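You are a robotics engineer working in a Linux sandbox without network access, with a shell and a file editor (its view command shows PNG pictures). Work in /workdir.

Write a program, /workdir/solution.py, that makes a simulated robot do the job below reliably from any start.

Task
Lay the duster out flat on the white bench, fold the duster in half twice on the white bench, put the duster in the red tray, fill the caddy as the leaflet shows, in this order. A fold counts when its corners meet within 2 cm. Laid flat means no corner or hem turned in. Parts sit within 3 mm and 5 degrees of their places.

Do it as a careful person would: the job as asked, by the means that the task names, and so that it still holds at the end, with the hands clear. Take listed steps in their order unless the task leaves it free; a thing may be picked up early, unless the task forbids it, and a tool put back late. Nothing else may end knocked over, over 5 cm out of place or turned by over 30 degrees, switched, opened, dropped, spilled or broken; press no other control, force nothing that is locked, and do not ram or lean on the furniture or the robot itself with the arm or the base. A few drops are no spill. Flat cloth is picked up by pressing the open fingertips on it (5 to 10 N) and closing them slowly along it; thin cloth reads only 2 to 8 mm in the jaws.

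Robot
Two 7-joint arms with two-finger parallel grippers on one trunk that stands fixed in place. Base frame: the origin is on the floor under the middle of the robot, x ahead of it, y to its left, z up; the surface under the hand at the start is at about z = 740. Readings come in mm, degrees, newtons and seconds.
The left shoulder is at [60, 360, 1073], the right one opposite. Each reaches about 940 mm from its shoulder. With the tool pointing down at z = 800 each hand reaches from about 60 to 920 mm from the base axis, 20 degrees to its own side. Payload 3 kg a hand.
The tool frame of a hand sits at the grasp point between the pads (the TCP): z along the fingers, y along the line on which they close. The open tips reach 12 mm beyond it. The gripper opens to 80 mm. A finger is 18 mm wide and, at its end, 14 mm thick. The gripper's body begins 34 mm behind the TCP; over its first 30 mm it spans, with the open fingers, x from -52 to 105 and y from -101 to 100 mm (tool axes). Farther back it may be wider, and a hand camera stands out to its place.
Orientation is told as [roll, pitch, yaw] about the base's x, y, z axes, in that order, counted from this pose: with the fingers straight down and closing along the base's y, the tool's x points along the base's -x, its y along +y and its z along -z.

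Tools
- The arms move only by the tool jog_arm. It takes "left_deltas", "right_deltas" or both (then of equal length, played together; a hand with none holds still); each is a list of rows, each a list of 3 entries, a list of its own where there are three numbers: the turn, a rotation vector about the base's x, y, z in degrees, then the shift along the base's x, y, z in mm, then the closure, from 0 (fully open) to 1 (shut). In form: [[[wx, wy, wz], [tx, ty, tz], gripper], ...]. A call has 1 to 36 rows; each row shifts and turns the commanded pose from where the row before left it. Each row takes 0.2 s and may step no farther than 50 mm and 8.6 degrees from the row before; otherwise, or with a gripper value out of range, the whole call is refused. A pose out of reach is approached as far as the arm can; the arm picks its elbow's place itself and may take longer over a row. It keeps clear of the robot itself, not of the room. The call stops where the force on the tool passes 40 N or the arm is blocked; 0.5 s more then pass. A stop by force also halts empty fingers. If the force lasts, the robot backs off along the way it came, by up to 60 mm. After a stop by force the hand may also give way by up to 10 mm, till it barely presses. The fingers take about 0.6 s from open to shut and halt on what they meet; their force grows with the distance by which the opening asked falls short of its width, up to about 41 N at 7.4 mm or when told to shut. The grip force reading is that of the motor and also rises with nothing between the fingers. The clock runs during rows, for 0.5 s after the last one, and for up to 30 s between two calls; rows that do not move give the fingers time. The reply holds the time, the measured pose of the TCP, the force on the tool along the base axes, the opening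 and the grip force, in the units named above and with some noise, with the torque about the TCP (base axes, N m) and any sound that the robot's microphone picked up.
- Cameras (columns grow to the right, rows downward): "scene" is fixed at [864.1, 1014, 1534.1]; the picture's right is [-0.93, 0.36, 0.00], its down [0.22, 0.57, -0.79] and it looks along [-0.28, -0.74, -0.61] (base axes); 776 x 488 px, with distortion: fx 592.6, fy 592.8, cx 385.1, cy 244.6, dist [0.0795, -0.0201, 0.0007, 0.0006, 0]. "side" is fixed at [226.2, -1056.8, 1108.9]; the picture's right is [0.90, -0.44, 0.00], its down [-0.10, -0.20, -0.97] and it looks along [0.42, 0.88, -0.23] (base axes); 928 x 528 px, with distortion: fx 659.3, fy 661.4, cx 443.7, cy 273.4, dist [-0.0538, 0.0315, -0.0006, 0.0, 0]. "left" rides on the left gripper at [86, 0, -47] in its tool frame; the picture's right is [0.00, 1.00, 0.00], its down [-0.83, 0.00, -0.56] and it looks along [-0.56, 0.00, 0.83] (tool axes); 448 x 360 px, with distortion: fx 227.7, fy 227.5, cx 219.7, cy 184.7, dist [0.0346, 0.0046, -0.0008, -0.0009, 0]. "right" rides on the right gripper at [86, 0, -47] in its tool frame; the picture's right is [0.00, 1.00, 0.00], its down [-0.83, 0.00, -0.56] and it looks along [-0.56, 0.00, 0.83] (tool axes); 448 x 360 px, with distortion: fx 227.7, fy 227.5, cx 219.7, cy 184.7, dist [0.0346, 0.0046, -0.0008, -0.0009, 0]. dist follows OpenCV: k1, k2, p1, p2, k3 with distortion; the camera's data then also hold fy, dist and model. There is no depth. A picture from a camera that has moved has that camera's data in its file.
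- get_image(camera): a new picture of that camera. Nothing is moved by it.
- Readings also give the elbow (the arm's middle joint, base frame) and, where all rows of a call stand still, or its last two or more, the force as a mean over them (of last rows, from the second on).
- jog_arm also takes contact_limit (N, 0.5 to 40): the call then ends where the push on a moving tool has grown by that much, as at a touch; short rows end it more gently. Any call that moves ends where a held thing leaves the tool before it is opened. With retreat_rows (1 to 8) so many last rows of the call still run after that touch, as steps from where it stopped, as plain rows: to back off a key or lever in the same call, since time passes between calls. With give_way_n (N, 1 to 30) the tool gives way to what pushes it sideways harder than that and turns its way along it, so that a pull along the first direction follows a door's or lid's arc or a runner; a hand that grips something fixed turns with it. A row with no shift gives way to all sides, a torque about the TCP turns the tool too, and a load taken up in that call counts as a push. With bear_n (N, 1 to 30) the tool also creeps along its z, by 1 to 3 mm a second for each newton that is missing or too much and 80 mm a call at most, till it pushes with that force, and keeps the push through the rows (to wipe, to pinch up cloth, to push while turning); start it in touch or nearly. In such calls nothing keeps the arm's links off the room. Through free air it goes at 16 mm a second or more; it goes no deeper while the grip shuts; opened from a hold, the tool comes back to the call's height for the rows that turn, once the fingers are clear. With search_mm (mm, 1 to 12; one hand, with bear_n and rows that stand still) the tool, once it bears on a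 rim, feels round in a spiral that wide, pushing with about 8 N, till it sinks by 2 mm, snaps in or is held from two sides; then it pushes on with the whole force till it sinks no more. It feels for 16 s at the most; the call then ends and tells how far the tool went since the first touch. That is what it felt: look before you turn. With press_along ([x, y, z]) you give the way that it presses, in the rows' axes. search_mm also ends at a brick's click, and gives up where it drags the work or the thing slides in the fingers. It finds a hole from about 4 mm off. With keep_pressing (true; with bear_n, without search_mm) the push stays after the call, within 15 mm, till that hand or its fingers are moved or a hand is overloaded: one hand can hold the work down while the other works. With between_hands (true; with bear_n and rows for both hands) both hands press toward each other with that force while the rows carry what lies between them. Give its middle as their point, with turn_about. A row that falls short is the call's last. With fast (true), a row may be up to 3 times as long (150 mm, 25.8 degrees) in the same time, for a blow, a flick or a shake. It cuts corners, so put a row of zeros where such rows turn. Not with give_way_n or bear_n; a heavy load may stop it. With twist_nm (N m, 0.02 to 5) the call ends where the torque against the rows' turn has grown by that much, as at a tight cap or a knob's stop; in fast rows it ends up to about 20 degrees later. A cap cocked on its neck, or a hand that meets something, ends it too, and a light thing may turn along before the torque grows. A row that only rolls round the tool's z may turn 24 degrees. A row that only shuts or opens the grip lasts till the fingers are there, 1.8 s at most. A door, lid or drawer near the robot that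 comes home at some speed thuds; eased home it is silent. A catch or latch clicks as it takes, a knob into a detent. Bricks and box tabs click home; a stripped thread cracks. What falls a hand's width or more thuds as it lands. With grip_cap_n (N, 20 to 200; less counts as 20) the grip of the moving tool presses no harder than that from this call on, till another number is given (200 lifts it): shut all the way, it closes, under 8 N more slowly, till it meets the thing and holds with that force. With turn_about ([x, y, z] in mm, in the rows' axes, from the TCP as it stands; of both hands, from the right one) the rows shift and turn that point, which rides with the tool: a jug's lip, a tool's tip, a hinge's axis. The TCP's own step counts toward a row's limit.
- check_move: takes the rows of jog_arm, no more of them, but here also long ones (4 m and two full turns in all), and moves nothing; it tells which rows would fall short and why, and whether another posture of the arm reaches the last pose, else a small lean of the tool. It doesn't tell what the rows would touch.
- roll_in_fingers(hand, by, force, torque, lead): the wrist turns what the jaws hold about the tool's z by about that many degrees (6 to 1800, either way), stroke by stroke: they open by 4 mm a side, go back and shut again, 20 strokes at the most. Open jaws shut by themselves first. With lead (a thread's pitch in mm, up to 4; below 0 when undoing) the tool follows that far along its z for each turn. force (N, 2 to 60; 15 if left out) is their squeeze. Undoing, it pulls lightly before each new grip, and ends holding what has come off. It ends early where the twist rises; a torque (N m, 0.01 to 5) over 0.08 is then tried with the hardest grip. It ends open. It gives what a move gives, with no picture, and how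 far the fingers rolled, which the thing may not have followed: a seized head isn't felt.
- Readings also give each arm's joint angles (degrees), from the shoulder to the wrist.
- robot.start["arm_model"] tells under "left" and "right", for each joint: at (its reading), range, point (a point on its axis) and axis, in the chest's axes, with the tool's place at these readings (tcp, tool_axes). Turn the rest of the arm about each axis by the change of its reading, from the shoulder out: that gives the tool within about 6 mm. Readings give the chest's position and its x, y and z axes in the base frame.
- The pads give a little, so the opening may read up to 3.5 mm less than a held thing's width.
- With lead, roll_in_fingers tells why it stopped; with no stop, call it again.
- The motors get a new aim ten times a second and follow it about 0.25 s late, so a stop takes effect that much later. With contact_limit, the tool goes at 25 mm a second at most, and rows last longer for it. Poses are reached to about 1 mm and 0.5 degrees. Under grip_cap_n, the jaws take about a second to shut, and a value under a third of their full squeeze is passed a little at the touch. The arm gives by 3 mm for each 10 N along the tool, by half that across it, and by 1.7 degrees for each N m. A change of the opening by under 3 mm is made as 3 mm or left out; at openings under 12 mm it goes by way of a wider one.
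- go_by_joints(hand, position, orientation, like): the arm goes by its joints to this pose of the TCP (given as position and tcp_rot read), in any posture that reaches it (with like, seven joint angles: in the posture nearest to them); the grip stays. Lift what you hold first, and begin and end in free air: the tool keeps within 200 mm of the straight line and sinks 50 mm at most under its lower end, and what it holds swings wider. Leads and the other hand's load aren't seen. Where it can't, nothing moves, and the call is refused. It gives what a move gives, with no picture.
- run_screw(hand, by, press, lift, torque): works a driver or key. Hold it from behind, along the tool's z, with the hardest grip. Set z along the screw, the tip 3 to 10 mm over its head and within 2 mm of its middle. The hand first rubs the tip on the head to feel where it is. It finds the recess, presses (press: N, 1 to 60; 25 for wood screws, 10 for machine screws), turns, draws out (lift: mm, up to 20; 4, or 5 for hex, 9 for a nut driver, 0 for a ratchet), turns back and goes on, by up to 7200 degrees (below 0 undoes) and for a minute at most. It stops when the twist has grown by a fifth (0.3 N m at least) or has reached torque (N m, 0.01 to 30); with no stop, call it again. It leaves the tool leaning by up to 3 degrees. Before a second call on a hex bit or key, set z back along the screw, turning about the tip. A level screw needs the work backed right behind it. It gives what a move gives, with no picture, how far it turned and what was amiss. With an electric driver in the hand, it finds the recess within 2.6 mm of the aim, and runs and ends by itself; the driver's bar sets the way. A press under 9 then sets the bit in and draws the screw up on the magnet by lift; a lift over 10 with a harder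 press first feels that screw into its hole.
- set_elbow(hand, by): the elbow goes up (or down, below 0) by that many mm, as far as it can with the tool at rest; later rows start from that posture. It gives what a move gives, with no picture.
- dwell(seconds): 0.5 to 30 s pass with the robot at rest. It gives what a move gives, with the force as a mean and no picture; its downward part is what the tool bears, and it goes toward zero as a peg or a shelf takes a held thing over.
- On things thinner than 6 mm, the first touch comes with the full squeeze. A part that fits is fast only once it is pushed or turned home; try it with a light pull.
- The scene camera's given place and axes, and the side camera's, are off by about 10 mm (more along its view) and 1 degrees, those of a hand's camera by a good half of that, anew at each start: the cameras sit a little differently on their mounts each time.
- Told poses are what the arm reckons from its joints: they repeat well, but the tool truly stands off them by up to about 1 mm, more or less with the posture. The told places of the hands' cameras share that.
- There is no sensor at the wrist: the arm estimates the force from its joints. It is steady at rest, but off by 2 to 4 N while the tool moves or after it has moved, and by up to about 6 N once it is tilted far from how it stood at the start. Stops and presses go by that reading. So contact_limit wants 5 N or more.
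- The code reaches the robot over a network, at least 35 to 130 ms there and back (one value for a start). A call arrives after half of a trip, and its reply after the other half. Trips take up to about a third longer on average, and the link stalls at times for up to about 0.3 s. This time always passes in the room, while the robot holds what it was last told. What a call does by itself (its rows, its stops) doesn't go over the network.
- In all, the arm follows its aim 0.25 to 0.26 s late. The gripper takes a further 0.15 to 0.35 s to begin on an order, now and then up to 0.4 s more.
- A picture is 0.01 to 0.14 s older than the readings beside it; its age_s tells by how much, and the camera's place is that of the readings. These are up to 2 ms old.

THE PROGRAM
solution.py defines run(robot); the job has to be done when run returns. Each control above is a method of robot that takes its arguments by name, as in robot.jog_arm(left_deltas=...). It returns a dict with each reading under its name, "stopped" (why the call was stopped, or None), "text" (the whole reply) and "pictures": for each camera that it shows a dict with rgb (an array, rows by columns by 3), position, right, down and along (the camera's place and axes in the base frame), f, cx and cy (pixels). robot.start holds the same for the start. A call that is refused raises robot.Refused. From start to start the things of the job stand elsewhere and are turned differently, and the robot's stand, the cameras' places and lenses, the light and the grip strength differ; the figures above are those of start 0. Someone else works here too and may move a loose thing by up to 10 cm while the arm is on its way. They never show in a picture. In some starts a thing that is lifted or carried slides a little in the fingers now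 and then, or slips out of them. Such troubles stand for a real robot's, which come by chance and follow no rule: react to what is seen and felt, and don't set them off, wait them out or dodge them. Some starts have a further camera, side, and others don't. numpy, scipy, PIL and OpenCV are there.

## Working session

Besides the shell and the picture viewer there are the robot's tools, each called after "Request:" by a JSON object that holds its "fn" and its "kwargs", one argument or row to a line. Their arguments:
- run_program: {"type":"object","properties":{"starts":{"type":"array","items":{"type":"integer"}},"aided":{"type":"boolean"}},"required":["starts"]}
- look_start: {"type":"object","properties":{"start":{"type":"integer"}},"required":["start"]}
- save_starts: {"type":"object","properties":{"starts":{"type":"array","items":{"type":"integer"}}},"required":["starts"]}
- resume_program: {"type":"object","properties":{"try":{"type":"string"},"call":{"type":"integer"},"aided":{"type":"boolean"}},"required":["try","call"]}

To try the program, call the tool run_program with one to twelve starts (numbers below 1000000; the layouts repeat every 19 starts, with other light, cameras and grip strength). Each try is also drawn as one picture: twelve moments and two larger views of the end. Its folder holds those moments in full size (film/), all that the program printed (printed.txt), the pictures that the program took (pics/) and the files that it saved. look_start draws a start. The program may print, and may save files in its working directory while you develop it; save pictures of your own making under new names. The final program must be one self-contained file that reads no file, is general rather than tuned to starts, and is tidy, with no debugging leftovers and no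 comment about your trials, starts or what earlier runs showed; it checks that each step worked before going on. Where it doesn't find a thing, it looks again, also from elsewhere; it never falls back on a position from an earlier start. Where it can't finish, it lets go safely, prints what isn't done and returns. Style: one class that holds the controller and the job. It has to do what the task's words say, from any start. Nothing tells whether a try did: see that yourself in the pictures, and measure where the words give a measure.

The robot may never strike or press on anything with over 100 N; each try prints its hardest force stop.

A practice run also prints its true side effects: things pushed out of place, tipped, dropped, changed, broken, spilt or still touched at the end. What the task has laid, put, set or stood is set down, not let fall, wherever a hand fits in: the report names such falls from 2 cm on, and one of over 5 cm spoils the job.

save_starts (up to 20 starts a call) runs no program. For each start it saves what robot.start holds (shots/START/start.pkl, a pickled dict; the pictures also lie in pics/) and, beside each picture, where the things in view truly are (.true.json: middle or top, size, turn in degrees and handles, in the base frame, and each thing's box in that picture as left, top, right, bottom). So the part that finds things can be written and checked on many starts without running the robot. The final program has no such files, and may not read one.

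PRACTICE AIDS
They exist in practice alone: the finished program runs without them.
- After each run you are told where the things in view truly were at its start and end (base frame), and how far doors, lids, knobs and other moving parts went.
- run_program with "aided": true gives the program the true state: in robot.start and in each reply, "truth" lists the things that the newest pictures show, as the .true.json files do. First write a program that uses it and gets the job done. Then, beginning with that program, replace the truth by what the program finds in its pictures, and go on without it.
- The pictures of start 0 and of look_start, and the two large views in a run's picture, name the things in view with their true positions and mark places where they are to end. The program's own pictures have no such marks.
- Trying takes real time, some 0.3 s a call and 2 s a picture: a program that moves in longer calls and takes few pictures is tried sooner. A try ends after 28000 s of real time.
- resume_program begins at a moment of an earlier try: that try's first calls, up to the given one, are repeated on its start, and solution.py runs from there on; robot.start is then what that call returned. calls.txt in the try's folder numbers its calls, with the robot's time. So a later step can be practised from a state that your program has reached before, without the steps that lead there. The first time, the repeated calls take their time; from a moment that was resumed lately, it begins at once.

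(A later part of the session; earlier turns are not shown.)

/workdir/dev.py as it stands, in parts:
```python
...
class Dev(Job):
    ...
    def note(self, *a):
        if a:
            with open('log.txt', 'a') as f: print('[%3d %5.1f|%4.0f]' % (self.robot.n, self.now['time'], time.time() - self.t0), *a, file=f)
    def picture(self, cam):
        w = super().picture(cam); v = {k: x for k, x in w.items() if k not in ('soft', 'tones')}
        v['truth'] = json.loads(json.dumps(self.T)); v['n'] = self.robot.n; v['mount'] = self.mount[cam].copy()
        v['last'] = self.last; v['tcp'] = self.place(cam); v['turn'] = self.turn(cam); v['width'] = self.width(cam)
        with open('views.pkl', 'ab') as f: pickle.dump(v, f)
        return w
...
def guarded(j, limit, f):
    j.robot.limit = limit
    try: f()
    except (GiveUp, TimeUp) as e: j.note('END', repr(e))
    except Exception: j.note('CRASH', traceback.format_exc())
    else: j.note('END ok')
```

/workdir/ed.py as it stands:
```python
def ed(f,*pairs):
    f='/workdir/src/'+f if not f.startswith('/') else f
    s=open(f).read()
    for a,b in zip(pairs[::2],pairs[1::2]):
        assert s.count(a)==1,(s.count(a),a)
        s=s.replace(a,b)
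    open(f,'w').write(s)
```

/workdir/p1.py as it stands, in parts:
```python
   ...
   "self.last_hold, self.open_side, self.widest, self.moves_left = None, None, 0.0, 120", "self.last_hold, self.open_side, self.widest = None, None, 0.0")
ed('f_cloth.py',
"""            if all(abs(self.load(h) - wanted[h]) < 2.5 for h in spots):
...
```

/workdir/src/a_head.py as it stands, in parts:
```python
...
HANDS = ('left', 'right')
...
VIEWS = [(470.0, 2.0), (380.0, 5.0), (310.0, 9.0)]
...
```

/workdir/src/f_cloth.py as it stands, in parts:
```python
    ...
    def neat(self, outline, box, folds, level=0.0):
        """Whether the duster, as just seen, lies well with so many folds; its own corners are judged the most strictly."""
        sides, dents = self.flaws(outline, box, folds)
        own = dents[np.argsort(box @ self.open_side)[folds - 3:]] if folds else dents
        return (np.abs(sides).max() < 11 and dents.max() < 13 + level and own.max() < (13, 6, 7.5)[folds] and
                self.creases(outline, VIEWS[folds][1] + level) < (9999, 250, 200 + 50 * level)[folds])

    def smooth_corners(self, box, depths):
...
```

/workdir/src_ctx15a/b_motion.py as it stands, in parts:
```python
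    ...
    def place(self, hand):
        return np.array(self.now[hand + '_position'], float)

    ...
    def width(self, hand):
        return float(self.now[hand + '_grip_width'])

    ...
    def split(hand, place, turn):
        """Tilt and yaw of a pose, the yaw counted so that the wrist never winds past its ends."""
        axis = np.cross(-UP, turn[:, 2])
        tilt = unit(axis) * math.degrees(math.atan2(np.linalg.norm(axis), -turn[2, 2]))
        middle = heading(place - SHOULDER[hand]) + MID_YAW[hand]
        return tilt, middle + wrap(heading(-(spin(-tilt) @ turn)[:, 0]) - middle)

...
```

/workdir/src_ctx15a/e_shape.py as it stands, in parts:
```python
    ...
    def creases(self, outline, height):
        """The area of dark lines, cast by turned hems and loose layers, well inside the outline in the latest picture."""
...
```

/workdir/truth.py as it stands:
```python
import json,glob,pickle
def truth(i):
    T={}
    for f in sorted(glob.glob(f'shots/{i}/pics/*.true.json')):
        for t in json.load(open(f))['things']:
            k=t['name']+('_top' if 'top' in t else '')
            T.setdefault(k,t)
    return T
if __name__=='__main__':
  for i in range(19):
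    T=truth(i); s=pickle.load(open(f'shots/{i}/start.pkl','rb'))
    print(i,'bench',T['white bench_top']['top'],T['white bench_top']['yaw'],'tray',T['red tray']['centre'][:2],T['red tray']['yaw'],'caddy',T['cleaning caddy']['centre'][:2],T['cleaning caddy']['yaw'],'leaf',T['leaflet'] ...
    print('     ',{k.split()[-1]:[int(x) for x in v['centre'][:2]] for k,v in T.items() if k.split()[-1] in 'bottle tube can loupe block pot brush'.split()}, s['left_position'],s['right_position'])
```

```bash
cd /workdir && for r in $(ls runs | sed 's/_start.*//' | sort -u | tail -22); do n=$(ls -d runs/${r}_* | wc -l); d=$(ls -d runs/${r}_* | head -1); echo "$r n=$n $(tail -n 1 $d/log.txt 2>/dev/null | cut -c1-40) $(head -n 1 $d/log.txt 2>/dev/null | cut -c1-20)"; done; nproc
```

```text
028 n=1 [ 44 302.3| 199] END ok [  3 265.8|  16] >> 
029 n=1 [ 20 289.0| 117] END ok [  3 265.8|  18] >> 
030 n=1 [ 19 289.8|  89] END ok [  3 265.8|  18] >> 
031 n=1 [ 27 317.9|  91] END ok [  3 289.9|  17] >> 
032 n=1 [ 38 329.5| 211] END ok [  3 265.8|  16] >> 
033 n=1 [ 41 326.9| 270] END ok [  3 265.8|  18] >> 
034 n=1 [ 41 325.2| 241] END ok [  3 265.8|  17] >> 
035 n=1 [ 27 364.7| 140] END ok [  3 324.6|  18] >> 
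036 n=1 [ 27 407.2| 222] END ok [  3 364.9|  18] >> 
037 n=1 [ 29 401.9| 216] END ok [  3 364.9|  16] >> 
038 n=1 [ 28 411.1| 251] END ok [  3 364.9|  18] >> 
039 n=1 [ 27 391.6| 160] END ok [  3 364.9|  17] >> 
040 n=1 [ 34 408.3| 213] END ok [  3 364.9|  18] >> 
041 n=1 [ 50 419.2| 272] END ok [  3 364.9|  18] >> 
042 n=1 [ 38 420.7| 262] END ok [  3 364.9|  19] >> 
043 n=1 [149 568.4| 860] END ok [  3 364.9|  18] >> 
044 n=1 [ 33 385.6|  96] END ok [  3 364.9|  17] >> 
045 n=1  [  3 364.9|  17] >> 
046 n=1 [ 57 104.9| 236] END ok [  3  21.0|  18] >> 
047 n=1 [ 66 482.9| 298] END ok [  3 386.2|  18] >> 
048 n=12 [822 1590.2|3901] END TimeUp() [  6   4.5|  13] see
049 n=12 [758 1286.3|4503] END TimeUp() [  6   4.5|  18] see
2
```

```bash
cd /workdir && for d in runs/04[89]_start*; do grep -B3 "VERDICT 2" $d/log.txt | grep -E "sheet|VERDICT" | sed -E 's/sheet \[\[.*\]\] folds//; s/^\[ *[0-9]* *([0-9]*)\.[0-9]\|[ 0-9]*\]/\1/' | tr '\n' ' ' | sed 's/\]\] /]]\n/g' | sed "s/^/${d:14} /"; done | cut -c1-250
```

```text
103 944  2 [ 0. -7.  2. 14.] [7.9 6.4 3.  3.4] shear 8 creases 900 944 VERDICT 2 0.0 False true 75 fumbles 0 105 1392  2 [2. 0. 0. 9.] [3.1 7.9 2.7 2.8] shear 2 creases 162 1392 VERDICT 2 0.0 True true 8 fumbles 0 106 681  2 [5. 3. 1. 2.] [4.4 9.9 2.
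115 691  2 [5. 2. 0. 5.] [8.9 6.4 1.5 3.1] shear 4 creases 14 691 VERDICT 2 0.0 False true 13 fumbles 0 [[360, -87, 741], [367, -85, 758], [354, -88, 744], [365, -84, 742]]
126 769  2 [ 2. -5. -1.  5.] [4.  1.6 4.5 2.6] shear 2 creases 99 769 VERDICT 2 0.0 True true 16 fumbles 0 [[358, -69, 743], [373, -73, 760], [357, -71, 749], [366, -70, 744]]
126 833  2 [12. -3.  4. -0.] [5.  2.1 8.1 2. ] shear 5 creases 97 833 VERDICT 2 4.0 False true 20 fumbles 0 [[619, -304, 749], [631, -320, 764], [616, -316, 752], [624, -308, 750]]
131 1390  2 [5. 1. 5. 3.] [7.7 7.6 2.  1.8] shear 2 creases 154 1390 VERDICT 2 0.0 False true 14 fumbles 0 [[272, -243, 746], [283, -235, 741], [275, -246, 741], [278, -235, 744]]
```

```bash
cd /workdir && python3 - <<'E'
import glob,re
for d in sorted(glob.glob('runs/04[89]_start*')):
    L=open(d+'/log.txt').read().split('\n'); sh=None
    for l in L:
        if '] sheet' in l: sh=l
        if 'VERDICT 2' in l: print(d[5:],sh[sh.find('folds'):],'|',l[l.find('VERDICT'):])
print()
for d in sorted(glob.glob('runs/049_start*')):
    L=open(d+'/log.txt').read().split('\n'); sh=None
    for l in L:
        if '] sheet' in l: sh=l
        if 'VERDICT 1' in l: print(d[14:],sh[sh.find('folds')+8:],'|',l[l.find('VERDICT')+14:l.find('fumb')])
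E
```

```text
048_start103 folds 2 [ 0. -7.  2. 14.] [7.9 6.4 3.  3.4] shear 8 creases 900 | VERDICT 2 0.0 False true 75 fumbles 0
048_start105 folds 2 [2. 0. 0. 9.] [3.1 7.9 2.7 2.8] shear 2 creases 162 | VERDICT 2 0.0 True true 8 fumbles 0
048_start106 folds 2 [5. 3. 1. 2.] [4.4 9.9 2.4 2. ] shear -5 creases 208 | VERDICT 2 0.0 False true 27 fumbles 0
048_start110 folds 2 [ 5. -0.  1.  5.] [2.9 9.  2.4 2.2] shear -2 creases 0 | VERDICT 2 0.0 False true 12 fumbles 0
048_start110 folds 2 [-0.  0.  0.  6.] [3.  2.  5.6 3.3] shear 5 creases 0 | VERDICT 2 4.0 True true 13 fumbles 0
048_start113 folds 2 [ 2. -1.  0.  5.] [3.  3.6 3.4 2.4] shear 1 creases 280 | VERDICT 2 0.0 True true 27 fumbles 0
048_start95 folds 2 [ 5. -0. -0.  6.] [3.4 8.6 2.8 2.6] shear -2 creases 118 | VERDICT 2 0.0 False true 9 fumbles 0
048_start95 folds 2 [-1. -3.  0.  2.] [3.4 8.6 1.9 3. ] shear 5 creases 90 | VERDICT 2 4.0 False true 7 fumbles 0
048_start98 folds 2 [ 5. -0. -0.  1.] [2.2 1.5 1.4 2.2] shear -2 creases 51 | VERDICT 2 0.0 True true 7 fumbles 0
048_start98 folds 2 [-0. -2. -0.  4.] [2.2 2.4 3.6 2.1] shear 7 creases 2 | VERDICT 2 4.0 True true 10 fumbles 0
049_start114 folds 2 [ 9. -0.  2. -9.] [8.2 7.9 2.5 5.2] shear 4 creases 141 | VERDICT 2 0.0 False true 34 fumbles 0 [[318, -94, 748], [315, -128, 745], [318, -108, 743], [316, -101, 742]]
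049_start115 folds 2 [5. 2. 0. 5.] [8.9 6.4 1.5 3.1] shear 4 creases 14 | VERDICT 2 0.0 False true 13 fumbles 0 [[360, -87, 741], [367, -85, 758], [354, -88, 744], [365, -84, 742]]
049_start126 folds 2 [ 2. -5. -1.  5.] [4.  1.6 4.5 2.6] shear 2 creases 99 | VERDICT 2 0.0 True true 16 fumbles 0 [[358, -69, 743], [373, -73, 760], [357, -71, 749], [366, -70, 744]]
049_start126 folds 2 [12. -3.  4. -0.] [5.  2.1 8.1 2. ] shear 5 creases 97 | VERDICT 2 4.0 False true 20 fumbles 0 [[619, -304, 749], [631, -320, 764], [616, -316, 752], [624, -308, 750]]
049_start131 folds 2 [5. 1. 5. 3.] [7.7 7.6 2.  1.8] shear 2 creases 154 | VERDICT 2 0.0 False true 14 fumbles 0 [[272, -243, 746], [283, -235, 741], [275, -246, 741], [278, -235, 744]]

114 [ 3. -0. -1. -1.] [4.8 2.3 2.  1.9] shear -1 creases 281 | False true 19 
114 [-0. -0.  4.  1.] [3.9 1.3 2.  2.9] shear -2 creases 0 | True true 8 
114 [-7.  1.  3.  1.] [1.4 1.9 3.7 3.4] shear -2 creases 0 | True true 9 
114 [ -6.   2. -13.  -1.] [5.  1.7 3.6 6.3] shear 9 creases 0 | False true 8 
114 [-4. -0.  2.  1.] [2.3 1.9 2.8 2.8] shear 5 creases 0 | True true 11 
114 [-2. -1.  0. -1.] [2.  4.  2.1 3. ] shear 8 creases 48 | True true 13 
115 [ -2. -11.   1.   1.] [ 3.2 12.2  6.4  6.1] shear -3 creases 26 | False true 19 
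115 [ 2. -1.  6. -0.] [7.1 3.2 4.7 3.1] shear 0 creases 0 | False true 25 
115 [-4. -0.  1. -1.] [4.1 1.9 3.3 3.6] shear -1 creases 0 | True true 10 
115 [-4.  0. -1. -1.] [2.8 1.8 2.9 3.6] shear 0 creases 0 | True true 22 
115 [-6.  2.  2. -1.] [2.8 3.7 2.8 2.6] shear -3 creases 0 | True true 9 
117 [-5. -2. -2. -1.] [3.  1.5 3.3 2.7] shear 0 creases 0 | True true 2 
117 [-5. -2. -8. -2.] [2.4 3.4 3.5 3.8] shear 3 creases 0 | True true 8 
117 [-16.  -1.  -8.  -3.] [3.4 3.5 4.6 5.9] shear -2 creases 1 | False true 10 
117 [ 2. -2. -4.  4.] [3.4 2.7 1.8 5. ] shear 0 creases 0 | True true 21 
117 [-5. -1. -6. 10.] [2.1 3.1 1.6 3.4] shear -7 creases 351 | False true 27 
119 [-6. -0. -1. -1.] [3.1 2.8 4.4 4.1] shear -3 creases 0 | True true 2 
119 [-7.  1. -8. -2.] [3.3 3.2 4.3 3.6] shear 4 creases 0 | True true 8 
119 [-7.  1. -5. -2.] [3.3 3.1 3.6 3.9] shear 2 creases 0 | True true 42 
119 [-18.   1.  -2.  -2.] [3.  2.6 4.8 4.9] shear -10 creases 0 | False true 25 
122 [-6. -2. -0.  4.] [2.7 1.6 1.8 4.3] shear 3 creases 0 | True true 15 
122 [-5.  1. -1.  0.] [6.  2.5 1.4 6. ] shear -2 creases 271 | False true 12 
122 [-6. -1.  1.  2.] [3.3 1.5 2.8 3.3] shear 0 creases 0 | True true 8 
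122 [-18.   1.  -3.   1.] [8.  1.9 3.4 5.3] shear -6 creases 2 | False true 15 
122 [ -3. -12. -19.   7.] [5.2 5.9 9.7 4.7] shear -6 creases 253 | False true 21 
123 [-2.  1.  3. -1.] [3.9 2.1 2.3 3.2] shear 1 creases 1298 | False true 60 
126 [-9. -2.  1.  0.] [1.2 3.6 3.4 2.6] shear -4 creases 0 | True true 6 
126 [-1. -3. -3. -3.] [8.5 3.4 2.  3.8] shear 2 creases 0 | False true 19 
126 [-5.  0. -1. -1.] [4.  2.7 2.3 2.4] shear -3 creases 0 | True true 10 
126 [-10.   3.  -5.  -4.] [5.1 2.8 3.3 4.9] shear 4 creases 177 | True true 14 
126 [  3. -13. -13.  -5.] [ 5.3  4.8  7.  10.5] shear 7 creases 174 | False true 16 
126 [-7. -7.  1.  1.] [1.8 7.2 2.9 3.5] shear 2 creases 0 | False true 18 
131 [-3. -0.  5. -5.] [4.3 4.6 4.3 5.2] shear 3 creases 0 | True true 10 
131 [ -7.  -0. -11.  -1.] [3.8 3.4 2.1 3.6] shear 3 creases 0 | True true 5 
131 [-6. -1.  5.  3.] [3.2 4.9 2.7 3.3] shear -5 creases 246 | True true 21 
131 [-18.   2.  -4.  -1.] [9.3 5.3 2.5 4.2] shear -8 creases 252 | False true 21 
131 [-1.  1.  2. -2.] [2.2 2.8 3.7 2.8] shear 1 creases 0 | True true 8 
131 [-6.  6. -9. -3.] [3.5 9.5 2.6 2.7] shear -2 creases 0 | False true 23 
131 [-1. -2.  2.  1.] [2.  3.  1.8 2.3] shear 4 creases 0 | True true 8 
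132 [-6.  2. -1. -1.] [1.5 2.1 4.4 4.2] shear -4 creases 0 | True true 13 
132 [-14.   3.  -5.  -1.] [2.4 1.9 4.5 4.4] shear 0 creases 253 | False true 13 
132 [-2. -7. -2.  2.] [4.6 2.8 5.4 2.1] shear -2 creases 1279 | False true 54 
```

```bash
cd /workdir && cat > p2.py <<'E'
from ed import ed
ed('f_cloth.py',
"""        return (np.abs(sides).max() < 11 and dents.max() < 13 + level and own.max() < (13, 6, 7.5)[folds] and
                self.creases(outline, VIEWS[folds][1] + level) < (9999, 250, 200 + 50 * level)[folds])
""", """        return (np.abs(sides).max() < (11, 14.5, 11)[folds] and np.ptp(sides) < (22, 19, 15)[folds] and
                dents.max() < 13 + level and own.max() < (13, 6, 9.3)[folds] and
                self.creases(outline, VIEWS[folds][1] + level) < (9999, 250, 200 + 50 * level)[folds])
""")
E
python3 p2.py; sed -i 's/^    scoop, dips, sweep = .*$//' dev.py; cat > e27.py <<'E'

class Exp(Dev):
    def corners_now(j):
        return np.array(j.T['duster']['own_corners'], float)
    def error(j, folds):
        c = j.corners_now()[:, :2]; d = np.linalg.norm(c[:, None] - c, axis=2)
        return d.max() if folds == 2 else (d + 999 * np.eye(4)).min(1).max()
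    def laid(j, kind, start):
        if kind in ('pinched', 'placed') and j.T:
            j.last = kind
            j.picture('right')
            j.last = None
            j.note('STAGE', kind, j.corners_now().astype(int).tolist(), [j.place(h).round().astype(int).tolist() for h in HANDS], [j.width(h) for h in HANDS])
    def layer_left(j, *a):
        j.last = 'layer'
        r = super().layer_left(*a)
        j.last = None
        if j.T: j.note('LAYER', r, j.corners_now().astype(int).tolist(), j.place('left').round().tolist())
        return r
    def neat(j, outline, box, folds, level=0.0):
        seen = super().neat(outline, box, folds, level)
        if folds and j.T:
            e = j.error(folds); j.note('VERDICT', folds, level, seen, 'true %.0f' % e, 'fumbles', j.fumbles, j.corners_now().astype(int).tolist())
        return seen
def run(robot):
    j = Exp(robot)
    guarded(j, 4000, j.work)
E
./mk.sh e27.py && cat t18.py | head -60 && timeout 500 python3 t18.py 2>&1 | tail -25
```

```text
import pickle, sys, numpy as np, traceback, os
exec(open('solution.py').read())
from truth import truth
class Fake:
    Refused = ValueError
    def __init__(s, st): s.start = dict(st); s.now = dict(st); s.now['stopped']=None; s.now['text']=''; s.w = 4.5; s.rows = 0; s.calls = 0
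    def check_move(s, **k): return {'text': 'ok'}
    def get_image(s, **k): return {}
    def jog_arm(s, **k):
        n = dict(s.now); s.calls += 1
        for h in HANDS:
            for w, t, g in k.get(h + '_deltas', []):
                f = 3 if k.get('fast') else 1; s.rows += 1 / len([1 for x in HANDS if x + '_deltas' in k])
                assert np.linalg.norm(t) <= 50.01 * f and np.linalg.norm(w) <= 8.61 * f and 0 <= g <= 1, (w, t, g)
                n[h+'_position'] = (np.array(n[h+'_position']) + t).tolist()
                R = spin(w) @ Rotation.from_euler('xyz', n[h+'_tcp_rot'], degrees=True).as_matrix()
                n[h+'_tcp_rot'] = Rotation.from_matrix(R).as_euler('xyz', degrees=True).tolist()
                n[h+'_grip_width'] = max(s.w, 80 * (1 - g))
        s.now = n; return n
def rect(c, w, h, sh=0): return evenly(np.array([[c[0]+w/2, c[1]-h/2+sh], [c[0]+w/2, c[1]+h/2+sh], [c[0]-w/2, c[1]+h/2-sh], [c[0]-w/2, c[1]-h/2-sh]]), 2.0)
for i in range(19):
    F = Fake(pickle.load(open('shots/%d/start.pkl' % i, 'rb'))); j = Exp(F); logs = []
    j.note = lambda *a: logs.append(a) if a else None
    j.T.update(truth(i)); B = j.T['white bench_top']['top']; j.near_edge, j.right_edge = B[0] - 340, B[1] - 590
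    j.things['tray'] = TRAY, np.array([B[0] - 150, B[1] - 325, 0]); j.things['caddy'] = CADDY, j.true('caddy')
    for k in PARTS:
        if j.true(k) is not None: j.things[k] = UPRIGHT[k], j.true(k)
    j.picture = lambda h: None; j.creases = lambda *a: 0; j.error = lambda f: 5; j.hem_offset = lambda *a: 1.0; j.corner_near = lambda h, p, *a: p; j.see_tray = lambda *a: (j.things['tray'][1], None)
    def take(name, side, lean): F.w = PARTS[name]['neck']; j.jaws({'left': 0}); return True
    j.take = take; j.see_parts = lambda *a: logs.append(('LOOK',))
    def slide(g): j.things['tray'] = TRAY, np.array(g, float)
    j.slide_tray = slide
    j.plan_bench(); j.clear_zone(None); F.w = 4.5; slide(j.parking); z = j.zone
    spot = np.array([z[0] + 160, j.parking[1], 0]); start = spot + (150 + SIDE / 4) * (ACROSS - AHEAD)
    seq = [rect(z, 333, 333, 6), rect(z, 333, 333), rect(z - 83 * AHEAD, 166, 333), rect(z - 83 * AHEAD, 166, 333), rect(z + 83 * ACROSS, 333, 166)] + [rect(z + (-83, 83, 0), 166, 166)] * 2 + [rect(start, 166, 166), rect(spot, 166, 166)]
    j.see_duster = lambda *a: seq.pop(0)
    try:
        ok = j.stow(j.fold_duster(z)); slide(j.parking); F.w = 2.0; j.open_up(rect(z - 83 * AHEAD, 166, 333))
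    except Exception: traceback.print_exc(); ok = None
    print(i, z.round(), ok, [(a[1], a[2][:2].tolist()) for a in logs if a[0] == 'ASIDE'], [(a[0], a[1], a[3], a[5], a[6]) if a[0] == 'FOLDING' else a[:4] if a[0] == 'DO' and i < 2 else a[0] for a in logs if a[0] in ('DO', 'FOLDING', 'square_up', 'draw_out', 'LOOK', 'NOFOLD', 'slanted none', 'SHORT')], round(F.rows), F.calls)
  File "<string>", line 1745, in layer_left
  File "<string>", line 876, in layer_left
  File "<string>", line 735, in close_up
  File "<string>", line 373, in project
  File "<string>", line 369, in lens
TypeError: 'NoneType' object is not subscriptable
0 [ 520. -210.    0.] None [] ['square_up', ('FOLDING', 0, 5.199999999999999, 50, 'lean 10'), ('FOLDING', 1, 11.0, 50, 'lean 6')] 276 48
1 [ 543. -228.    0.] None [] ['square_up', ('FOLDING', 0, 5.199999999999999, 50, 'lean 6'), ('FOLDING', 1, 11.0, 50, 'lean 6')] 276 48
2 [ 520. -266.    0.] None [] ['square_up', ('FOLDING', 0, 5.199999999999999, 50, 'lean 10'), ('FOLDING', 1, 11.0, 50, 'lean 6')] 281 48
3 [ 543. -260.    0.] None [('loupe', [428.0, 60.0])] ['square_up', ('FOLDING', 0, 5.199999999999999, 50, 'lean 10'), ('FOLDING', 1, 11.0, 50, 'lean 6')] 312 54
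4 [ 520. -210.    0.] None [] ['square_up', ('FOLDING', 0, 5.199999999999999, 50, 'lean 10'), ('FOLDING', 1, 11.0, 50, 'lean 6')] 276 48
5 [ 593. -174.    0.] None [('loupe', [688.0, 446.0])] ['square_up', ('FOLDING', 0, 5.199999999999999, 50, 'lean 6'), ('FOLDING', 1, 11.0, 50, 'lean 6')] 308 54
6 [ 543. -220.    0.] None [] ['square_up', ('FOLDING', 0, 5.199999999999999, 50, 'lean 10'), ('FOLDING', 1, 11.0, 50, 'lean 6')] 276 48
7 [ 520. -241.    0.] None [] ['square_up', ('FOLDING', 0, 5.199999999999999, 50, 'lean 10'), ('FOLDING', 1, 11.0, 50, 'lean 6')] 281 48
8 [ 593. -174.    0.] None [('tube', [478.0, 146.0])] ['square_up', ('FOLDING', 0, 5.199999999999999, 50, 'lean 10'), ('FOLDING', 1, 11.0, 50, 'lean 6')] 302 54
9 [ 489. -254.    0.] None [] ['square_up', ('FOLDING', 0, 5.199999999999999, 50, 'lean 10'), ('FOLDING', 1, 11.0, 50, 'lean 6')] 282 48
10 [ 593. -174.    0.] None [('bottle', [658.0, 446.0]), ('brush', [538.0, 206.0]), ('pot', [598.0, 146.0])] ['square_up', ('FOLDING', 0, 5.199999999999999, 50, 'lean 6'), ('FOLDING', 1, 11.0, 50, 'lean 6')] 365 66
11 [ 543. -238.    0.] None [] ['square_up', ('FOLDING', 0, 5.199999999999999, 50, 'lean 10'), ('FOLDING', 1, 11.0, 50, 'lean 6')] 276 48
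12 [ 543. -210.    0.] None [] ['square_up', ('FOLDING', 0, 5.199999999999999, 50, 'lean 10'), ('FOLDING', 1, 11.0, 50, 'lean 6')] 276 48
13 [ 543. -224.    0.] None [] ['square_up', ('FOLDING', 0, 5.199999999999999, 50, 'lean 10'), ('FOLDING', 1, 11.0, 50, 'lean 6')] 276 48
14 [ 543. -210.    0.] None [] ['square_up', ('FOLDING', 0, 5.199999999999999, 50, 'lean 10'), ('FOLDING', 1, 11.0, 50, 'lean 6')] 276 48
15 [ 543. -220.    0.] None [] ['square_up', ('FOLDING', 0, 5.199999999999999, 50, 'lean 10'), ('FOLDING', 1, 11.0, 50, 'lean 6')] 276 48
16 [ 543. -220.    0.] None [] ['square_up', ('FOLDING', 0, 5.199999999999999, 50, 'lean 10'), ('FOLDING', 1, 11.0, 50, 'lean 6')] 276 48
17 [ 489. -301.    0.] None [] ['square_up', ('FOLDING', 0, 5.199999999999999, 50, 'lean 10'), ('FOLDING', 1, 11.0, 50, 'lean 6')] 281 48
18 [ 593. -174.    0.] None [('pot', [478.0, 446.0])] ['square_up', ('FOLDING', 0, 5.199999999999999, 50, 'lean 10'), ('FOLDING', 1, 11.0, 50, 'lean 6')] 305 54
```

```bash
cd /workdir && sed -i "s/j.picture = lambda h: None;/j.picture = lambda h: None; j.close_up = lambda *a: np.zeros((0, 2));/" t18.py && timeout 500 python3 t18.py 2>&1 | tail -19 | cut -c1-230; for s in 98 110; do grep -A200 "in tray" runs/048_start$s/log.txt | grep -v "TRUE\|press\|take \|gripped\|caddy " | cut -c1-170 | tail -42; done
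```

```text
0 [ 520. -210.    0.] True [] ['square_up', ('FOLDING', 0, 5.199999999999999, 50, 'lean 10'), ('FOLDING', 1, 11.0, 50, 'lean 6'), ('DO', 'hem', 77, [([354.0, -44.0], 13, 7), ([354.0, -376.0], 13, 7)])] 532 87
1 [ 543. -228.    0.] True [] ['square_up', ('FOLDING', 0, 5.199999999999999, 50, 'lean 6'), ('FOLDING', 1, 11.0, 50, 'lean 6'), ('DO', 'hem', 77, [([377.0, -61.0], 13, 7), ([377.0, -394.0], 13, 7)])] 541 87
2 [ 520. -266.    0.] True [] ['square_up', ('FOLDING', 0, 5.199999999999999, 50, 'lean 10'), ('FOLDING', 1, 11.0, 50, 'lean 6'), 'DO'] 541 87
3 [ 543. -260.    0.] True [('loupe', [428.0, 60.0])] ['square_up', ('FOLDING', 0, 5.199999999999999, 50, 'lean 10'), ('FOLDING', 1, 11.0, 50, 'lean 6'), 'DO'] 574 93
4 [ 520. -210.    0.] True [] ['square_up', ('FOLDING', 0, 5.199999999999999, 50, 'lean 10'), ('FOLDING', 1, 11.0, 50, 'lean 6'), 'DO'] 532 87
5 [ 593. -174.    0.] True [('loupe', [688.0, 446.0])] ['square_up', ('FOLDING', 0, 5.199999999999999, 50, 'lean 6'), ('FOLDING', 1, 11.0, 50, 'lean 6'), 'DO'] 579 93
6 [ 543. -220.    0.] True [] ['square_up', ('FOLDING', 0, 5.199999999999999, 50, 'lean 10'), ('FOLDING', 1, 11.0, 50, 'lean 6'), 'DO'] 537 87
7 [ 520. -241.    0.] True [] ['square_up', ('FOLDING', 0, 5.199999999999999, 50, 'lean 10'), ('FOLDING', 1, 11.0, 50, 'lean 6'), 'DO'] 544 87
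8 [ 593. -174.    0.] True [('tube', [478.0, 146.0])] ['square_up', ('FOLDING', 0, 5.199999999999999, 50, 'lean 10'), ('FOLDING', 1, 11.0, 50, 'lean 6'), 'DO'] 563 93
9 [ 489. -254.    0.] True [] ['square_up', ('FOLDING', 0, 5.199999999999999, 50, 'lean 10'), ('FOLDING', 1, 11.0, 50, 'lean 6'), 'DO'] 542 87
10 [ 593. -174.    0.] True [('bottle', [658.0, 446.0]), ('brush', [538.0, 206.0]), ('pot', [598.0, 146.0])] ['square_up', ('FOLDING', 0, 5.199999999999999, 50, 'lean 6'), ('FOLDING', 1, 11.0, 50, 'lean 6'), 'DO'] 636 105
11 [ 543. -238.    0.] True [] ['square_up', ('FOLDING', 0, 5.199999999999999, 50, 'lean 10'), ('FOLDING', 1, 11.0, 50, 'lean 6'), 'DO'] 535 87
12 [ 543. -210.    0.] True [] ['square_up', ('FOLDING', 0, 5.199999999999999, 50, 'lean 10'), ('FOLDING', 1, 11.0, 50, 'lean 6'), 'DO'] 533 87
13 [ 543. -224.    0.] True [] ['square_up', ('FOLDING', 0, 5.199999999999999, 50, 'lean 10'), ('FOLDING', 1, 11.0, 50, 'lean 6'), 'DO'] 536 87
14 [ 543. -210.    0.] True [] ['square_up', ('FOLDING', 0, 5.199999999999999, 50, 'lean 10'), ('FOLDING', 1, 11.0, 50, 'lean 6'), 'DO'] 533 87
15 [ 543. -220.    0.] True [] ['square_up', ('FOLDING', 0, 5.199999999999999, 50, 'lean 10'), ('FOLDING', 1, 11.0, 50, 'lean 6'), 'DO'] 542 87
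16 [ 543. -220.    0.] True [] ['square_up', ('FOLDING', 0, 5.199999999999999, 50, 'lean 10'), ('FOLDING', 1, 11.0, 50, 'lean 6'), 'DO'] 537 87
17 [ 489. -301.    0.] True [] ['square_up', ('FOLDING', 0, 5.199999999999999, 50, 'lean 10'), ('FOLDING', 1, 11.0, 50, 'lean 6'), 'DO'] 537 87
18 [ 593. -174.    0.] True [('pot', [478.0, 446.0])] ['square_up', ('FOLDING', 0, 5.199999999999999, 50, 'lean 10'), ('FOLDING', 1, 11.0, 50, 'lean 6'), 'DO'] 576 93
```

```bash
cd /workdir && grep -l "in tray" runs/*/log.txt; grep -l "PUT" runs/*/log.txt | tr '\n' ' '; echo; for f in $(grep -l "PUT" runs/*/log.txt | tail -12); do echo "$f $(grep -c 'PUT.*True True' $f) $(grep -c PUT $f) $(tail -n 1 $f | cut -c1-100)"; done; for s in 98 110; do grep -A22 "VERDICT 2 0" runs/048_start$s/log.txt | grep -v "TRUE\|press\|take \|gripped\|caddy " | cut -c1-170 | tail -22; done
```

```text
runs/049_start126/log.txt
runs/015_start1/log.txt runs/015_start12/log.txt runs/015_start14/log.txt runs/015_start16/log.txt runs/015_start3/log.txt runs/020_start43/log.txt runs/048_start110/log.txt runs/048_start95/log.txt runs/048_start98/log.txt 
runs/015_start1/log.txt 0 7 [120 196.1| 453] END ok
runs/015_start12/log.txt 0 7 [120 195.8| 434] END ok
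runs/015_start14/log.txt 0 7 [121 213.4| 460] END ok
runs/015_start16/log.txt 0 14 [345 604.4|1202] END TimeUp()
runs/015_start3/log.txt 0 7 [120 182.8| 402] END ok
runs/020_start43/log.txt 5 14 [636 1255.8|3502] END TimeUp()
runs/048_start110/log.txt 7 7 [655 1232.0|3197] END ok
runs/048_start95/log.txt 7 7 [392 716.6|1779] END ok
runs/048_start98/log.txt 4 13 [999 1950.7|3901] END TimeUp()
[447 838.6|2236] VERDICT 2 0.0 True true 7 fumbles 0
[447 838.6|2236] slew [ 454. -173.    0.] [ 471. -259.    0.] -4
[454 853.5|2269] see_tray [ 914. -493.] [245. 251.] 90
[454 853.5|2269] tray [ 9.149e+02 -4.928e+02 -2.000e-01] err [ 1.9  0.2 -0.2]
[463 869.0|2290] see_tray [ 702. -492.] [243. 242.] 90
[463 869.0|2290] tray [ 7.019e+02 -4.924e+02 -4.000e-01] err [-0.1  0.6 -0.4]
[465 872.2|2294] view True 100
[469 876.4|2301] view True 78
[472 879.5|2306] left joints [88.0, 26.0, -36.0, 128.0, -47.0, -9.0, 63.0]
[472 879.5|2306] right joints [-30.0, -32.0, 15.0, 147.0, 9.0, 64.0, -111.0]
[474 883.0|2312] sheet [[388, -338], [554, -339], [554, -173], [385, -174]] folds 2 [ 1.  1.  4. -1.] [1.5 2.7 2.2 1.6] shear -1 creases 97
[474 883.0|2312] draw_in [ 554. -339.    0.] ((260, 855), (120, 855), (35, 798), (0, 774))
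[480 893.8|2341] pinched {'right': 5.0} ()
[484 902.7|2380] left joints [35.0, -30.0, -14.0, 147.0, -8.0, 64.0, -63.0]
[484 902.7|2380] right joints [-37.0, 46.0, 30.0, 82.0, -24.0, 59.0, -47.0]
[485 904.9|2382] SHORT {'left': ([420.0, 230.0, 1080.0], [420.0, 230.0, 1080.0]), 'right': ([763.0, -498.0, 966.0], [764.0, -493.0, 972.0])} ['row 7 (row 7: the arm is st
[486 904.9|2385] sheet [[636, -379], [615, -543], [775, -572], [803, -409]] folds 2 [-0. -2. -0.  4.] [2.2 2.4 3.6 2.1] shear 7 creases 2
[486 904.9|2385] VERDICT 2 4.0 True true 10 fumbles 0
[476 924.8|2615] VERDICT 2 0.0 False true 12 fumbles 0
[476 924.8|2615] slew [ 448. -132.    0.] [ 470. -262.    0.] -2
[483 939.3|2653] see_tray [ 915. -496.] [245. 250.] 89
[483 939.3|2653] tray [ 9.176e+02 -4.956e+02 -8.000e-01] err [ 1.6 -1.6  0.2]
[492 955.1|2674] see_tray [ 702. -497.] [243. 243.] 89
[492 955.1|2674] tray [ 701.7 -496.3   -1.2] err [-0.3 -1.3 -0.2]
[494 958.5|2677] view True 100
[498 963.2|2686] view True 78
[501 966.4|2692] left joints [88.0, 25.0, -28.0, 132.0, 1.0, -9.0, 19.0]
[501 966.4|2692] right joints [-36.0, -32.0, 20.0, 147.0, 12.0, 64.0, -114.0]
[503 969.9|2698] sheet [[388, -173], [387, -344], [553, -343], [556, -177]] folds 2 [6. 1. 1. 3.] [3.  9.  2.5 2. ] shear -1 creases 14
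[503 969.9|2698] draw_in [ 553. -343.    0.] ((260, 855), (120, 855), (35, 798), (0, 774))
[510 981.7|2733] pinched {'right': 6.3} ()
[514 991.1|2792] left joints [66.0, -40.0, -40.0, 146.0, -27.0, 69.0, -47.0]
[514 991.1|2792] right joints [-41.0, 47.0, 34.0, 82.0, -28.0, 60.0, -45.0]
[515 993.2|2794] SHORT {'left': ([420.0, 230.0, 1080.0], [420.0, 230.0, 1080.0]), 'right': ([762.0, -499.0, 966.0], [763.0, -495.0, 972.0])} ['row 7 (row 7: the arm is st
[516 993.2|2797] sheet [[640, -380], [615, -543], [777, -574], [808, -412]] folds 2 [-0.  0.  0.  6.] [3.  2.  5.6 3.3] shear 5 creases 0
[516 993.2|2797] VERDICT 2 4.0 True true 13 fumbles 0
```

```bash
cd /workdir && awk '/VERDICT 2 4.0/{f=1} f' runs/048_start98/log.txt | grep -v "TRUE\|press" | cut -c1-210 | head -120
```

```text
[486 904.9|2385] VERDICT 2 4.0 True true 10 fumbles 0
[488 906.6|2389] see_tray [ 704. -492.] [244. 244.] 90
[488 906.6|2389] tray [ 703.8 -491.9    0. ] err [1.8 1.1 0. ]
[497 921.2|2412] see_tray [ 549. -376.] [243. 244.] 90
[497 921.2|2412] tray [ 5.498e+02 -3.755e+02 -1.000e-01] err [ 1.8  1.5 -0.1]
[498 924.7|2415] left joints [35.0, -30.0, -14.0, 146.0, -8.0, 64.0, -63.0]
[504 932.0|2430] hunt [659. 289.   8.] 0.73
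[510 944.7|2449] caddy [662.5 286.3   6.7] [0.88 0.83 0.81 0.96 0.81 0.8 ] [-0.1 -1.3 -5.5 -0.6  0.1 -0.6]
[510 944.7|2449] seated {'loupe': (False, 0.01), 'can': (False, 0.25), 'tube': (False, 0.06), 'bottle': (False, 0.01), 'pot': (False, 0.0), 'block': (False, 0.0), 'brush': (False, 0.0)}
[510 944.7|2450] part block True [476. 509.  90.] 0.73 0.73 err [-0.   3.7 11. ]
[510 944.7|2450] part pot True [443. 399.   0.] 0.71 0.71 err [ -1.    0.5 -61. ]
[510 944.7|2450] part brush True [574.  62.  38.] 0.65 0.65 err [ 1.1 -0.7  5.8]
[510 944.7|2450] part tube True [424. 261.   0.] 0.64 0.64 err [  1.1   0.6 -47. ]
[510 944.7|2450] part loupe True [429.  62.   0.] 0.63 0.63 err [ -0.1   1.3 -71. ]
[510 944.7|2450] part bottle True [449. 201.   0.] 0.54 0.54 err [-0.7 -0.8 89. ]
[510 944.7|2450] part can True [561. 438.   0.] 0.46 0.46 err [ 0.2  5.2 34. ]
[514 953.1|2461] take loupe 165 0 0.51 [ -0.5   0.7 -14.5] [0.84] err [-0.2  2.2 53.1]
[517 957.9|2466] gripped 29.5 [-0.6, 0.5, -1.1]
[519 961.2|2476] caddy 165 [0.6 0.6 0. ] [1.] err [ 1.   1.  -0.2] pocket err [0.9 1.3]
[521 966.5|2484] STOP stopped in row 7 (left hand): the force on the tool changed by as much as was asked; the c [587. 243. 816.] [-0.2, -0.2, -1.1]
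[522 975.8|2501] STOP stopped in row 3 (left hand): it sank and bears again, or is held from two sides; the comm [588. 241. 792.] [0.0, 0.6, -0.5]
[522 975.8|2501] searched [-0.2 -2.9  0.6] time: 975.8
left_position: [588.2, 241.0, 791.6]
left_tcp_rot: [0.3, -0.6, -14.2]
left_wrist_force: [0.0, 0.6, -0.5]
left_mean force: [-2.88, -0.5, 5.01]
left_torque: [-0.21, 0.07, 0.15]
left_grip_wid
[523 976.8|2503] STOP stopped in row 2 (left hand): the force on the tool changed by as much as was asked; the c [588. 241. 792.] [-0.1, 0.7, -0.6]
[523 976.8|2503] seat loupe [-0.3 -2.9  0.6] [-0.1, 0.7, -0.6] 29.5
[525 979.8|2506] PUT loupe True True 17.5
[525 979.8|2506] left joints [18.0, 13.0, -5.0, 130.0, 1.0, 36.0, -2.0]
[529 982.7|2511] take can 195 0 0.47 [-1.   1.   7.3] [0.73] err [-0.4  0.6 -2.6]
[532 987.1|2516] gripped 29.5 [0.5, 0.9, 4.6]
[534 989.8|2523] caddy 195 [-0.9 -1.   0.5] [1.] err [0.1 1.  0.2] pocket err [0.3 0.9]
[537 996.6|2532] STOP stopped in row 9 (left hand): the force on the tool changed by as much as was asked; the c [640. 248. 843.] [-0.8, -0.2, 0.6]
[537 996.6|2532] seat can [ 0.4 -0.3  2.4] [-0.8, -0.2, 0.6] 29.5
[539 999.1|2535] PUT can True True 17.5
[539 999.1|2535] left joints [18.0, 20.0, -7.0, 118.0, 3.0, 41.0, 24.0]
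[543 1001.9|2541] take tube 180 0 0.42 [  -1.2    1.2 -146.6] [0.79] err [-0.1  1.6 52.8]
[546 1006.3|2546] gripped 26.6 [-0.2, -0.4, 0.1]
[548 1009.9|2554] caddy 180 [-0.3  0.4  0. ] [0.98] err [-0.2  1.4  0.2] pocket err [-0.   1.5]
[551 1018.9|2569] STOP stopped in row 9 (left hand): the force on the tool changed by as much as was asked; the c [688. 256. 835.] [0.6, 0.5, -0.1]
[551 1018.9|2569] seat tube [-0.7  0.1 -0.4] [0.6, 0.5, -0.1] 26.3
[553 1021.6|2571] PUT tube True True 17.5
[553 1021.6|2571] left joints [16.0, 27.0, -7.0, 108.0, 4.0, 45.0, 7.0]
[557 1024.8|2577] take bottle 180 0 0.62 [-1.2  0.4  1.7] [0.77] err [ -0.5   1.1 -84. ]
[560 1029.7|2583] gripped 34.6 [0.0, 1.5, 6.0]
[562 1032.7|2586] PUT bottle True False 17.5
[562 1032.7|2586] left joints [24.0, -3.0, -2.0, 152.0, -1.0, 30.0, 23.0]
[568 1040.6|2602] hunt [657. 287.   8.] 0.65
[574 1053.3|2622] caddy [662.2 285.2   7.3] [0.99 0.67 0.82 0.99 0.62 0.85] [-0.1 -1.3 -5.5 -0.6  0.1 -0.6]
[574 1053.3|2622] seated {'loupe': (True, 0.68), 'can': (True, 0.53), 'tube': (True, 0.68), 'bottle': (False, 0.01), 'pot': (False, 0.0), 'block': (False, 0.0), 'brush': (False, 0.0)}
[574 1053.3|2623] part block True [476. 509.  88.] 0.73 0.73 err [-0.   3.7  8.6]
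[574 1053.3|2624] part pot True [439. 402.   0.] 0.71 0.71 err [ -4.9   3.5 -61. ]
[574 1053.3|2624] part brush True [573.  62.  49.] 0.66 0.66 err [ 0.2 -0.7 17.2]
[578 1064.1|2638] part bottle True [453. 206.   0.] 0.56 0.62 err [ 0.9  1.3 87. ]
[582 1068.8|2648] take bottle 180 0 0.62 [-0.6  0.   4.6] [0.77] err [-1.2  0.7 88.2]
[585 1072.9|2652] gripped 21.6 [-3.0, 1.2, 12.3]
[587 1076.6|2660] caddy 180 [ 0.   0.9 -0.1] [1.] err [0.2 1.1 0.2] pocket err [0.3 1.4]
[590 1085.1|2672] STOP stopped in row 8 (left hand): the force on the tool changed by as much as was asked; the c [742. 262. 843.] [-0.5, 1.5, -0.6]
[590 1085.1|2672] seat bottle [ 0.5 -0.3  4.7] [-0.5, 1.5, -0.6] 21.6
[592 1087.6|2674] PUT bottle True True 17.5
[592 1087.6|2674] left joints [1.0, 36.0, 8.0, 93.0, -6.0, 51.0, 11.0]
[596 1091.3|2681] take pot 120 10 0.81 [0.2 0.9 5.4] [0.88] err [  1.1   0.5 -60.7]
[599 1096.2|2686] gripped 44.3 [0.1, -1.0, -0.2]
[600 1097.5|2688] STOP stopped in row 4 (left hand): the held thing left the tool; the commanded pose is now the  [445. 400. 876.] [0.3, -0.2, -0.9]
[602 1100.0|2690] PUT pot True False 16.5
[602 1100.0|2690] left joints [-17.0, -10.0, 12.0, 160.0, 25.0, 27.0, -88.0]
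[608 1107.5|2706] hunt [657. 289.   7.] 0.62
[614 1120.3|2726] caddy [662.  285.7   7.3] [0.97 0.63 0.78 0.96 0.65 0.79] [-0.1 -1.3 -5.5 -0.6  0.1 -0.6]
[614 1120.3|2726] seated {'loupe': (True, 0.0), 'can': (True, 0.19), 'tube': (True, 0.01), 'bottle': (True, 0.01), 'pot': (False, 0.0), 'block': (False, 0.0), 'brush': (False, 0.0)}
[614 1120.3|2730] part block True [476. 510.  88.] 0.73 0.73 err [-0.   4.6  9.2]
[618 1132.8|2747] part pot True [450. 398.   0.] 0.71 0.59 err [  7.2   2.3 -57. ]
[618 1132.8|2747] part brush True [574.  63.  24.] 0.66 0.66 err [ 1.1 -0.4 -8. ]
[622 1141.3|2760] part tube False [843. 465.  73.] 0.41 0.41 err [154.9 211.5  26.2]
[626 1149.3|2774] part loupe False [535. -95. 324.] 0.39 0.36 err [ -53.2 -336.6   72. ]
[630 1157.3|2788] part bottle True [639.  97.   0.] 0.16 0.32 err [-102.8 -164.6   85. ]
[631 1157.3|2790] stand_up [ 547. -103.  757.] [-0.28  0.2  -0.94] [429.  91. 757.] [ 0.24  0.24 -0.94]
[635 1172.0|2803] gripped 0.0
[638 1180.0|2811] PUT loupe False False 8.11
[638 1180.0|2811] left joints [-110.0, 42.0, 137.0, 145.0, -29.0, 70.0, -45.0]
[640 1186.0|2817] left unwound [30.0, -30.0, -9.0, 147.0, -5.0, 63.0, -66.0]
[646 1193.5|2833] hunt [657. 287.   7.] 0.64
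[652 1206.3|2852] caddy [662.2 285.6   7.3] [0.97 0.67 0.79 0.94 0.62 0.8 ] [-0.1 -1.3 -5.5 -0.6  0.1 -0.6]
[652 1206.3|2852] seated {'loupe': (False, 0.0), 'can': (True, 0.19), 'tube': (False, 0.01), 'bottle': (False, 0.01), 'pot': (False, 0.0), 'block': (False, 0.0), 'brush': (False, 0.0)}
[652 1206.3|2856] part block True [475. 509.  86.] 0.73 0.73 err [-0.9  3.7  7.4]
[656 1218.7|2873] part pot True [450. 400.   0.] 0.72 0.59 err [  7.2   4.1 -57. ]
[656 1218.7|2873] part brush True [574.  63.  41.] 0.65 0.65 err [ 1.1 -0.4  9.4]
[660 1226.7|2886] part loupe False [614. 189.  24.] 0.4 0.38 err [ 26.  -52.8 -48. ]
[664 1234.5|2898] part tube False [712. 382.   6.] 0.29 0.47 err [ 24.4 128.4 -41. ]
[680 1267.3|2952] part bottle True [ 470. -226.    0.] 0.17 0.22 err [-272.  -487.7   85. ]
[684 1272.6|2961] take block 169.537192312777 0 0.85 [ 0.   1.2 -1. ] [1.] err [ 0.4  1.6 -0.4]
[687 1277.4|2967] gripped 41.0 [-1.0, -0.6, 0.0]
[689 1281.0|2976] caddy 97.34435540683656 [ 0.9 -0.1 -0. ] [0.89] err [1.2 0.5 0.3] pocket err [-129.3  -84.4]
[690 1282.9|2980] STOP stopped in row 4 (left hand): the force on the tool changed by as much as was asked; the c [598. 243. 864.] [-1.4, 1.0, 0.5]
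[691 1284.0|2982] STOP stopped in row 3 (left hand): the force on the tool changed by as much as was asked; the c [598. 243. 864.] [-0.3, 0.9, 0.0]
[692 1301.2|3021] searched [-4.4 -0.3 66.5] time: 1301.2
left_position: [593.7, 242.6, 864.5]
left_tcp_rot: [0.8, -0.2, -80.4]
left_wrist_force: [0.5, -1.5, 7.8]
left_mean force: [-1.36, 0.26, 7.08]
left_torque: [-0.23, -0.45, -0.04]
left_grip_
[692 1301.2|3021] seat block [-4.4 -0.3 66.5] [0.5, -1.5, 7.8] 41.0
[694 1306.0|3030] STOP stopped in row 5 (left hand): the force on the tool changed by as much as was asked; the c [476. 507. 794.] [-1.2, 0.7, 1.0]
[696 1309.1|3034] PUT block True False 16.89839302578383
[696 1309.1|3034] left joints [30.0, -0.0, -49.0, 148.0, 1.0, 33.0, -31.0]
[702 1318.7|3050] hunt [657. 287.   7.] 0.62
[708 1331.4|3070] caddy [662.4 285.7   7.3] [0.95 0.66 0.8  0.99 0.65 0.82] [-0.1 -1.3 -5.5 -0.6  0.1 -0.6]
[708 1331.4|3070] seated {'loupe': (False, 0.0), 'can': (True, 0.19), 'tube': (False, 0.01), 'bottle': (False, 0.01), 'pot': (False, 0.0), 'block': (False, 0.0), 'brush': (False, 0.0)}
[712 1345.2|3091] part block True [477. 508.  77.] 0.73 0.84 err [ 1.2  2.4 -3.2]
[716 1353.4|3102] part pot True [449. 402.   0.] 0.71 0.58 err [  6.3   6.2 -57. ]
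[716 1353.4|3102] part brush True [573.  63.  49.] 0.65 0.65 err [ 0.2 -0.4 17.2]
[720 1361.3|3113] part loupe False [536. -90. 329.] 0.38 0.33 err [ -52.  -331.5   77.4]
[724 1369.2|3125] part tube False [711. 384.   6.] 0.3 0.47 err [ 22.9 129.6 -41. ]
[740 1401.6|3174] part bottle True [463.  20.   0.] 0.16 0.24 err [-278.6 -242.3   85. ]
[741 1401.6|3175] stand_up [549. -97. 757.] [-0.29  0.17 -0.94] [429.  91. 757.] [ 0.24  0.24 -0.94]
[745 1415.6|3187] gripped 0.0
[748 1424.0|3194] PUT loupe False False 8.056
```

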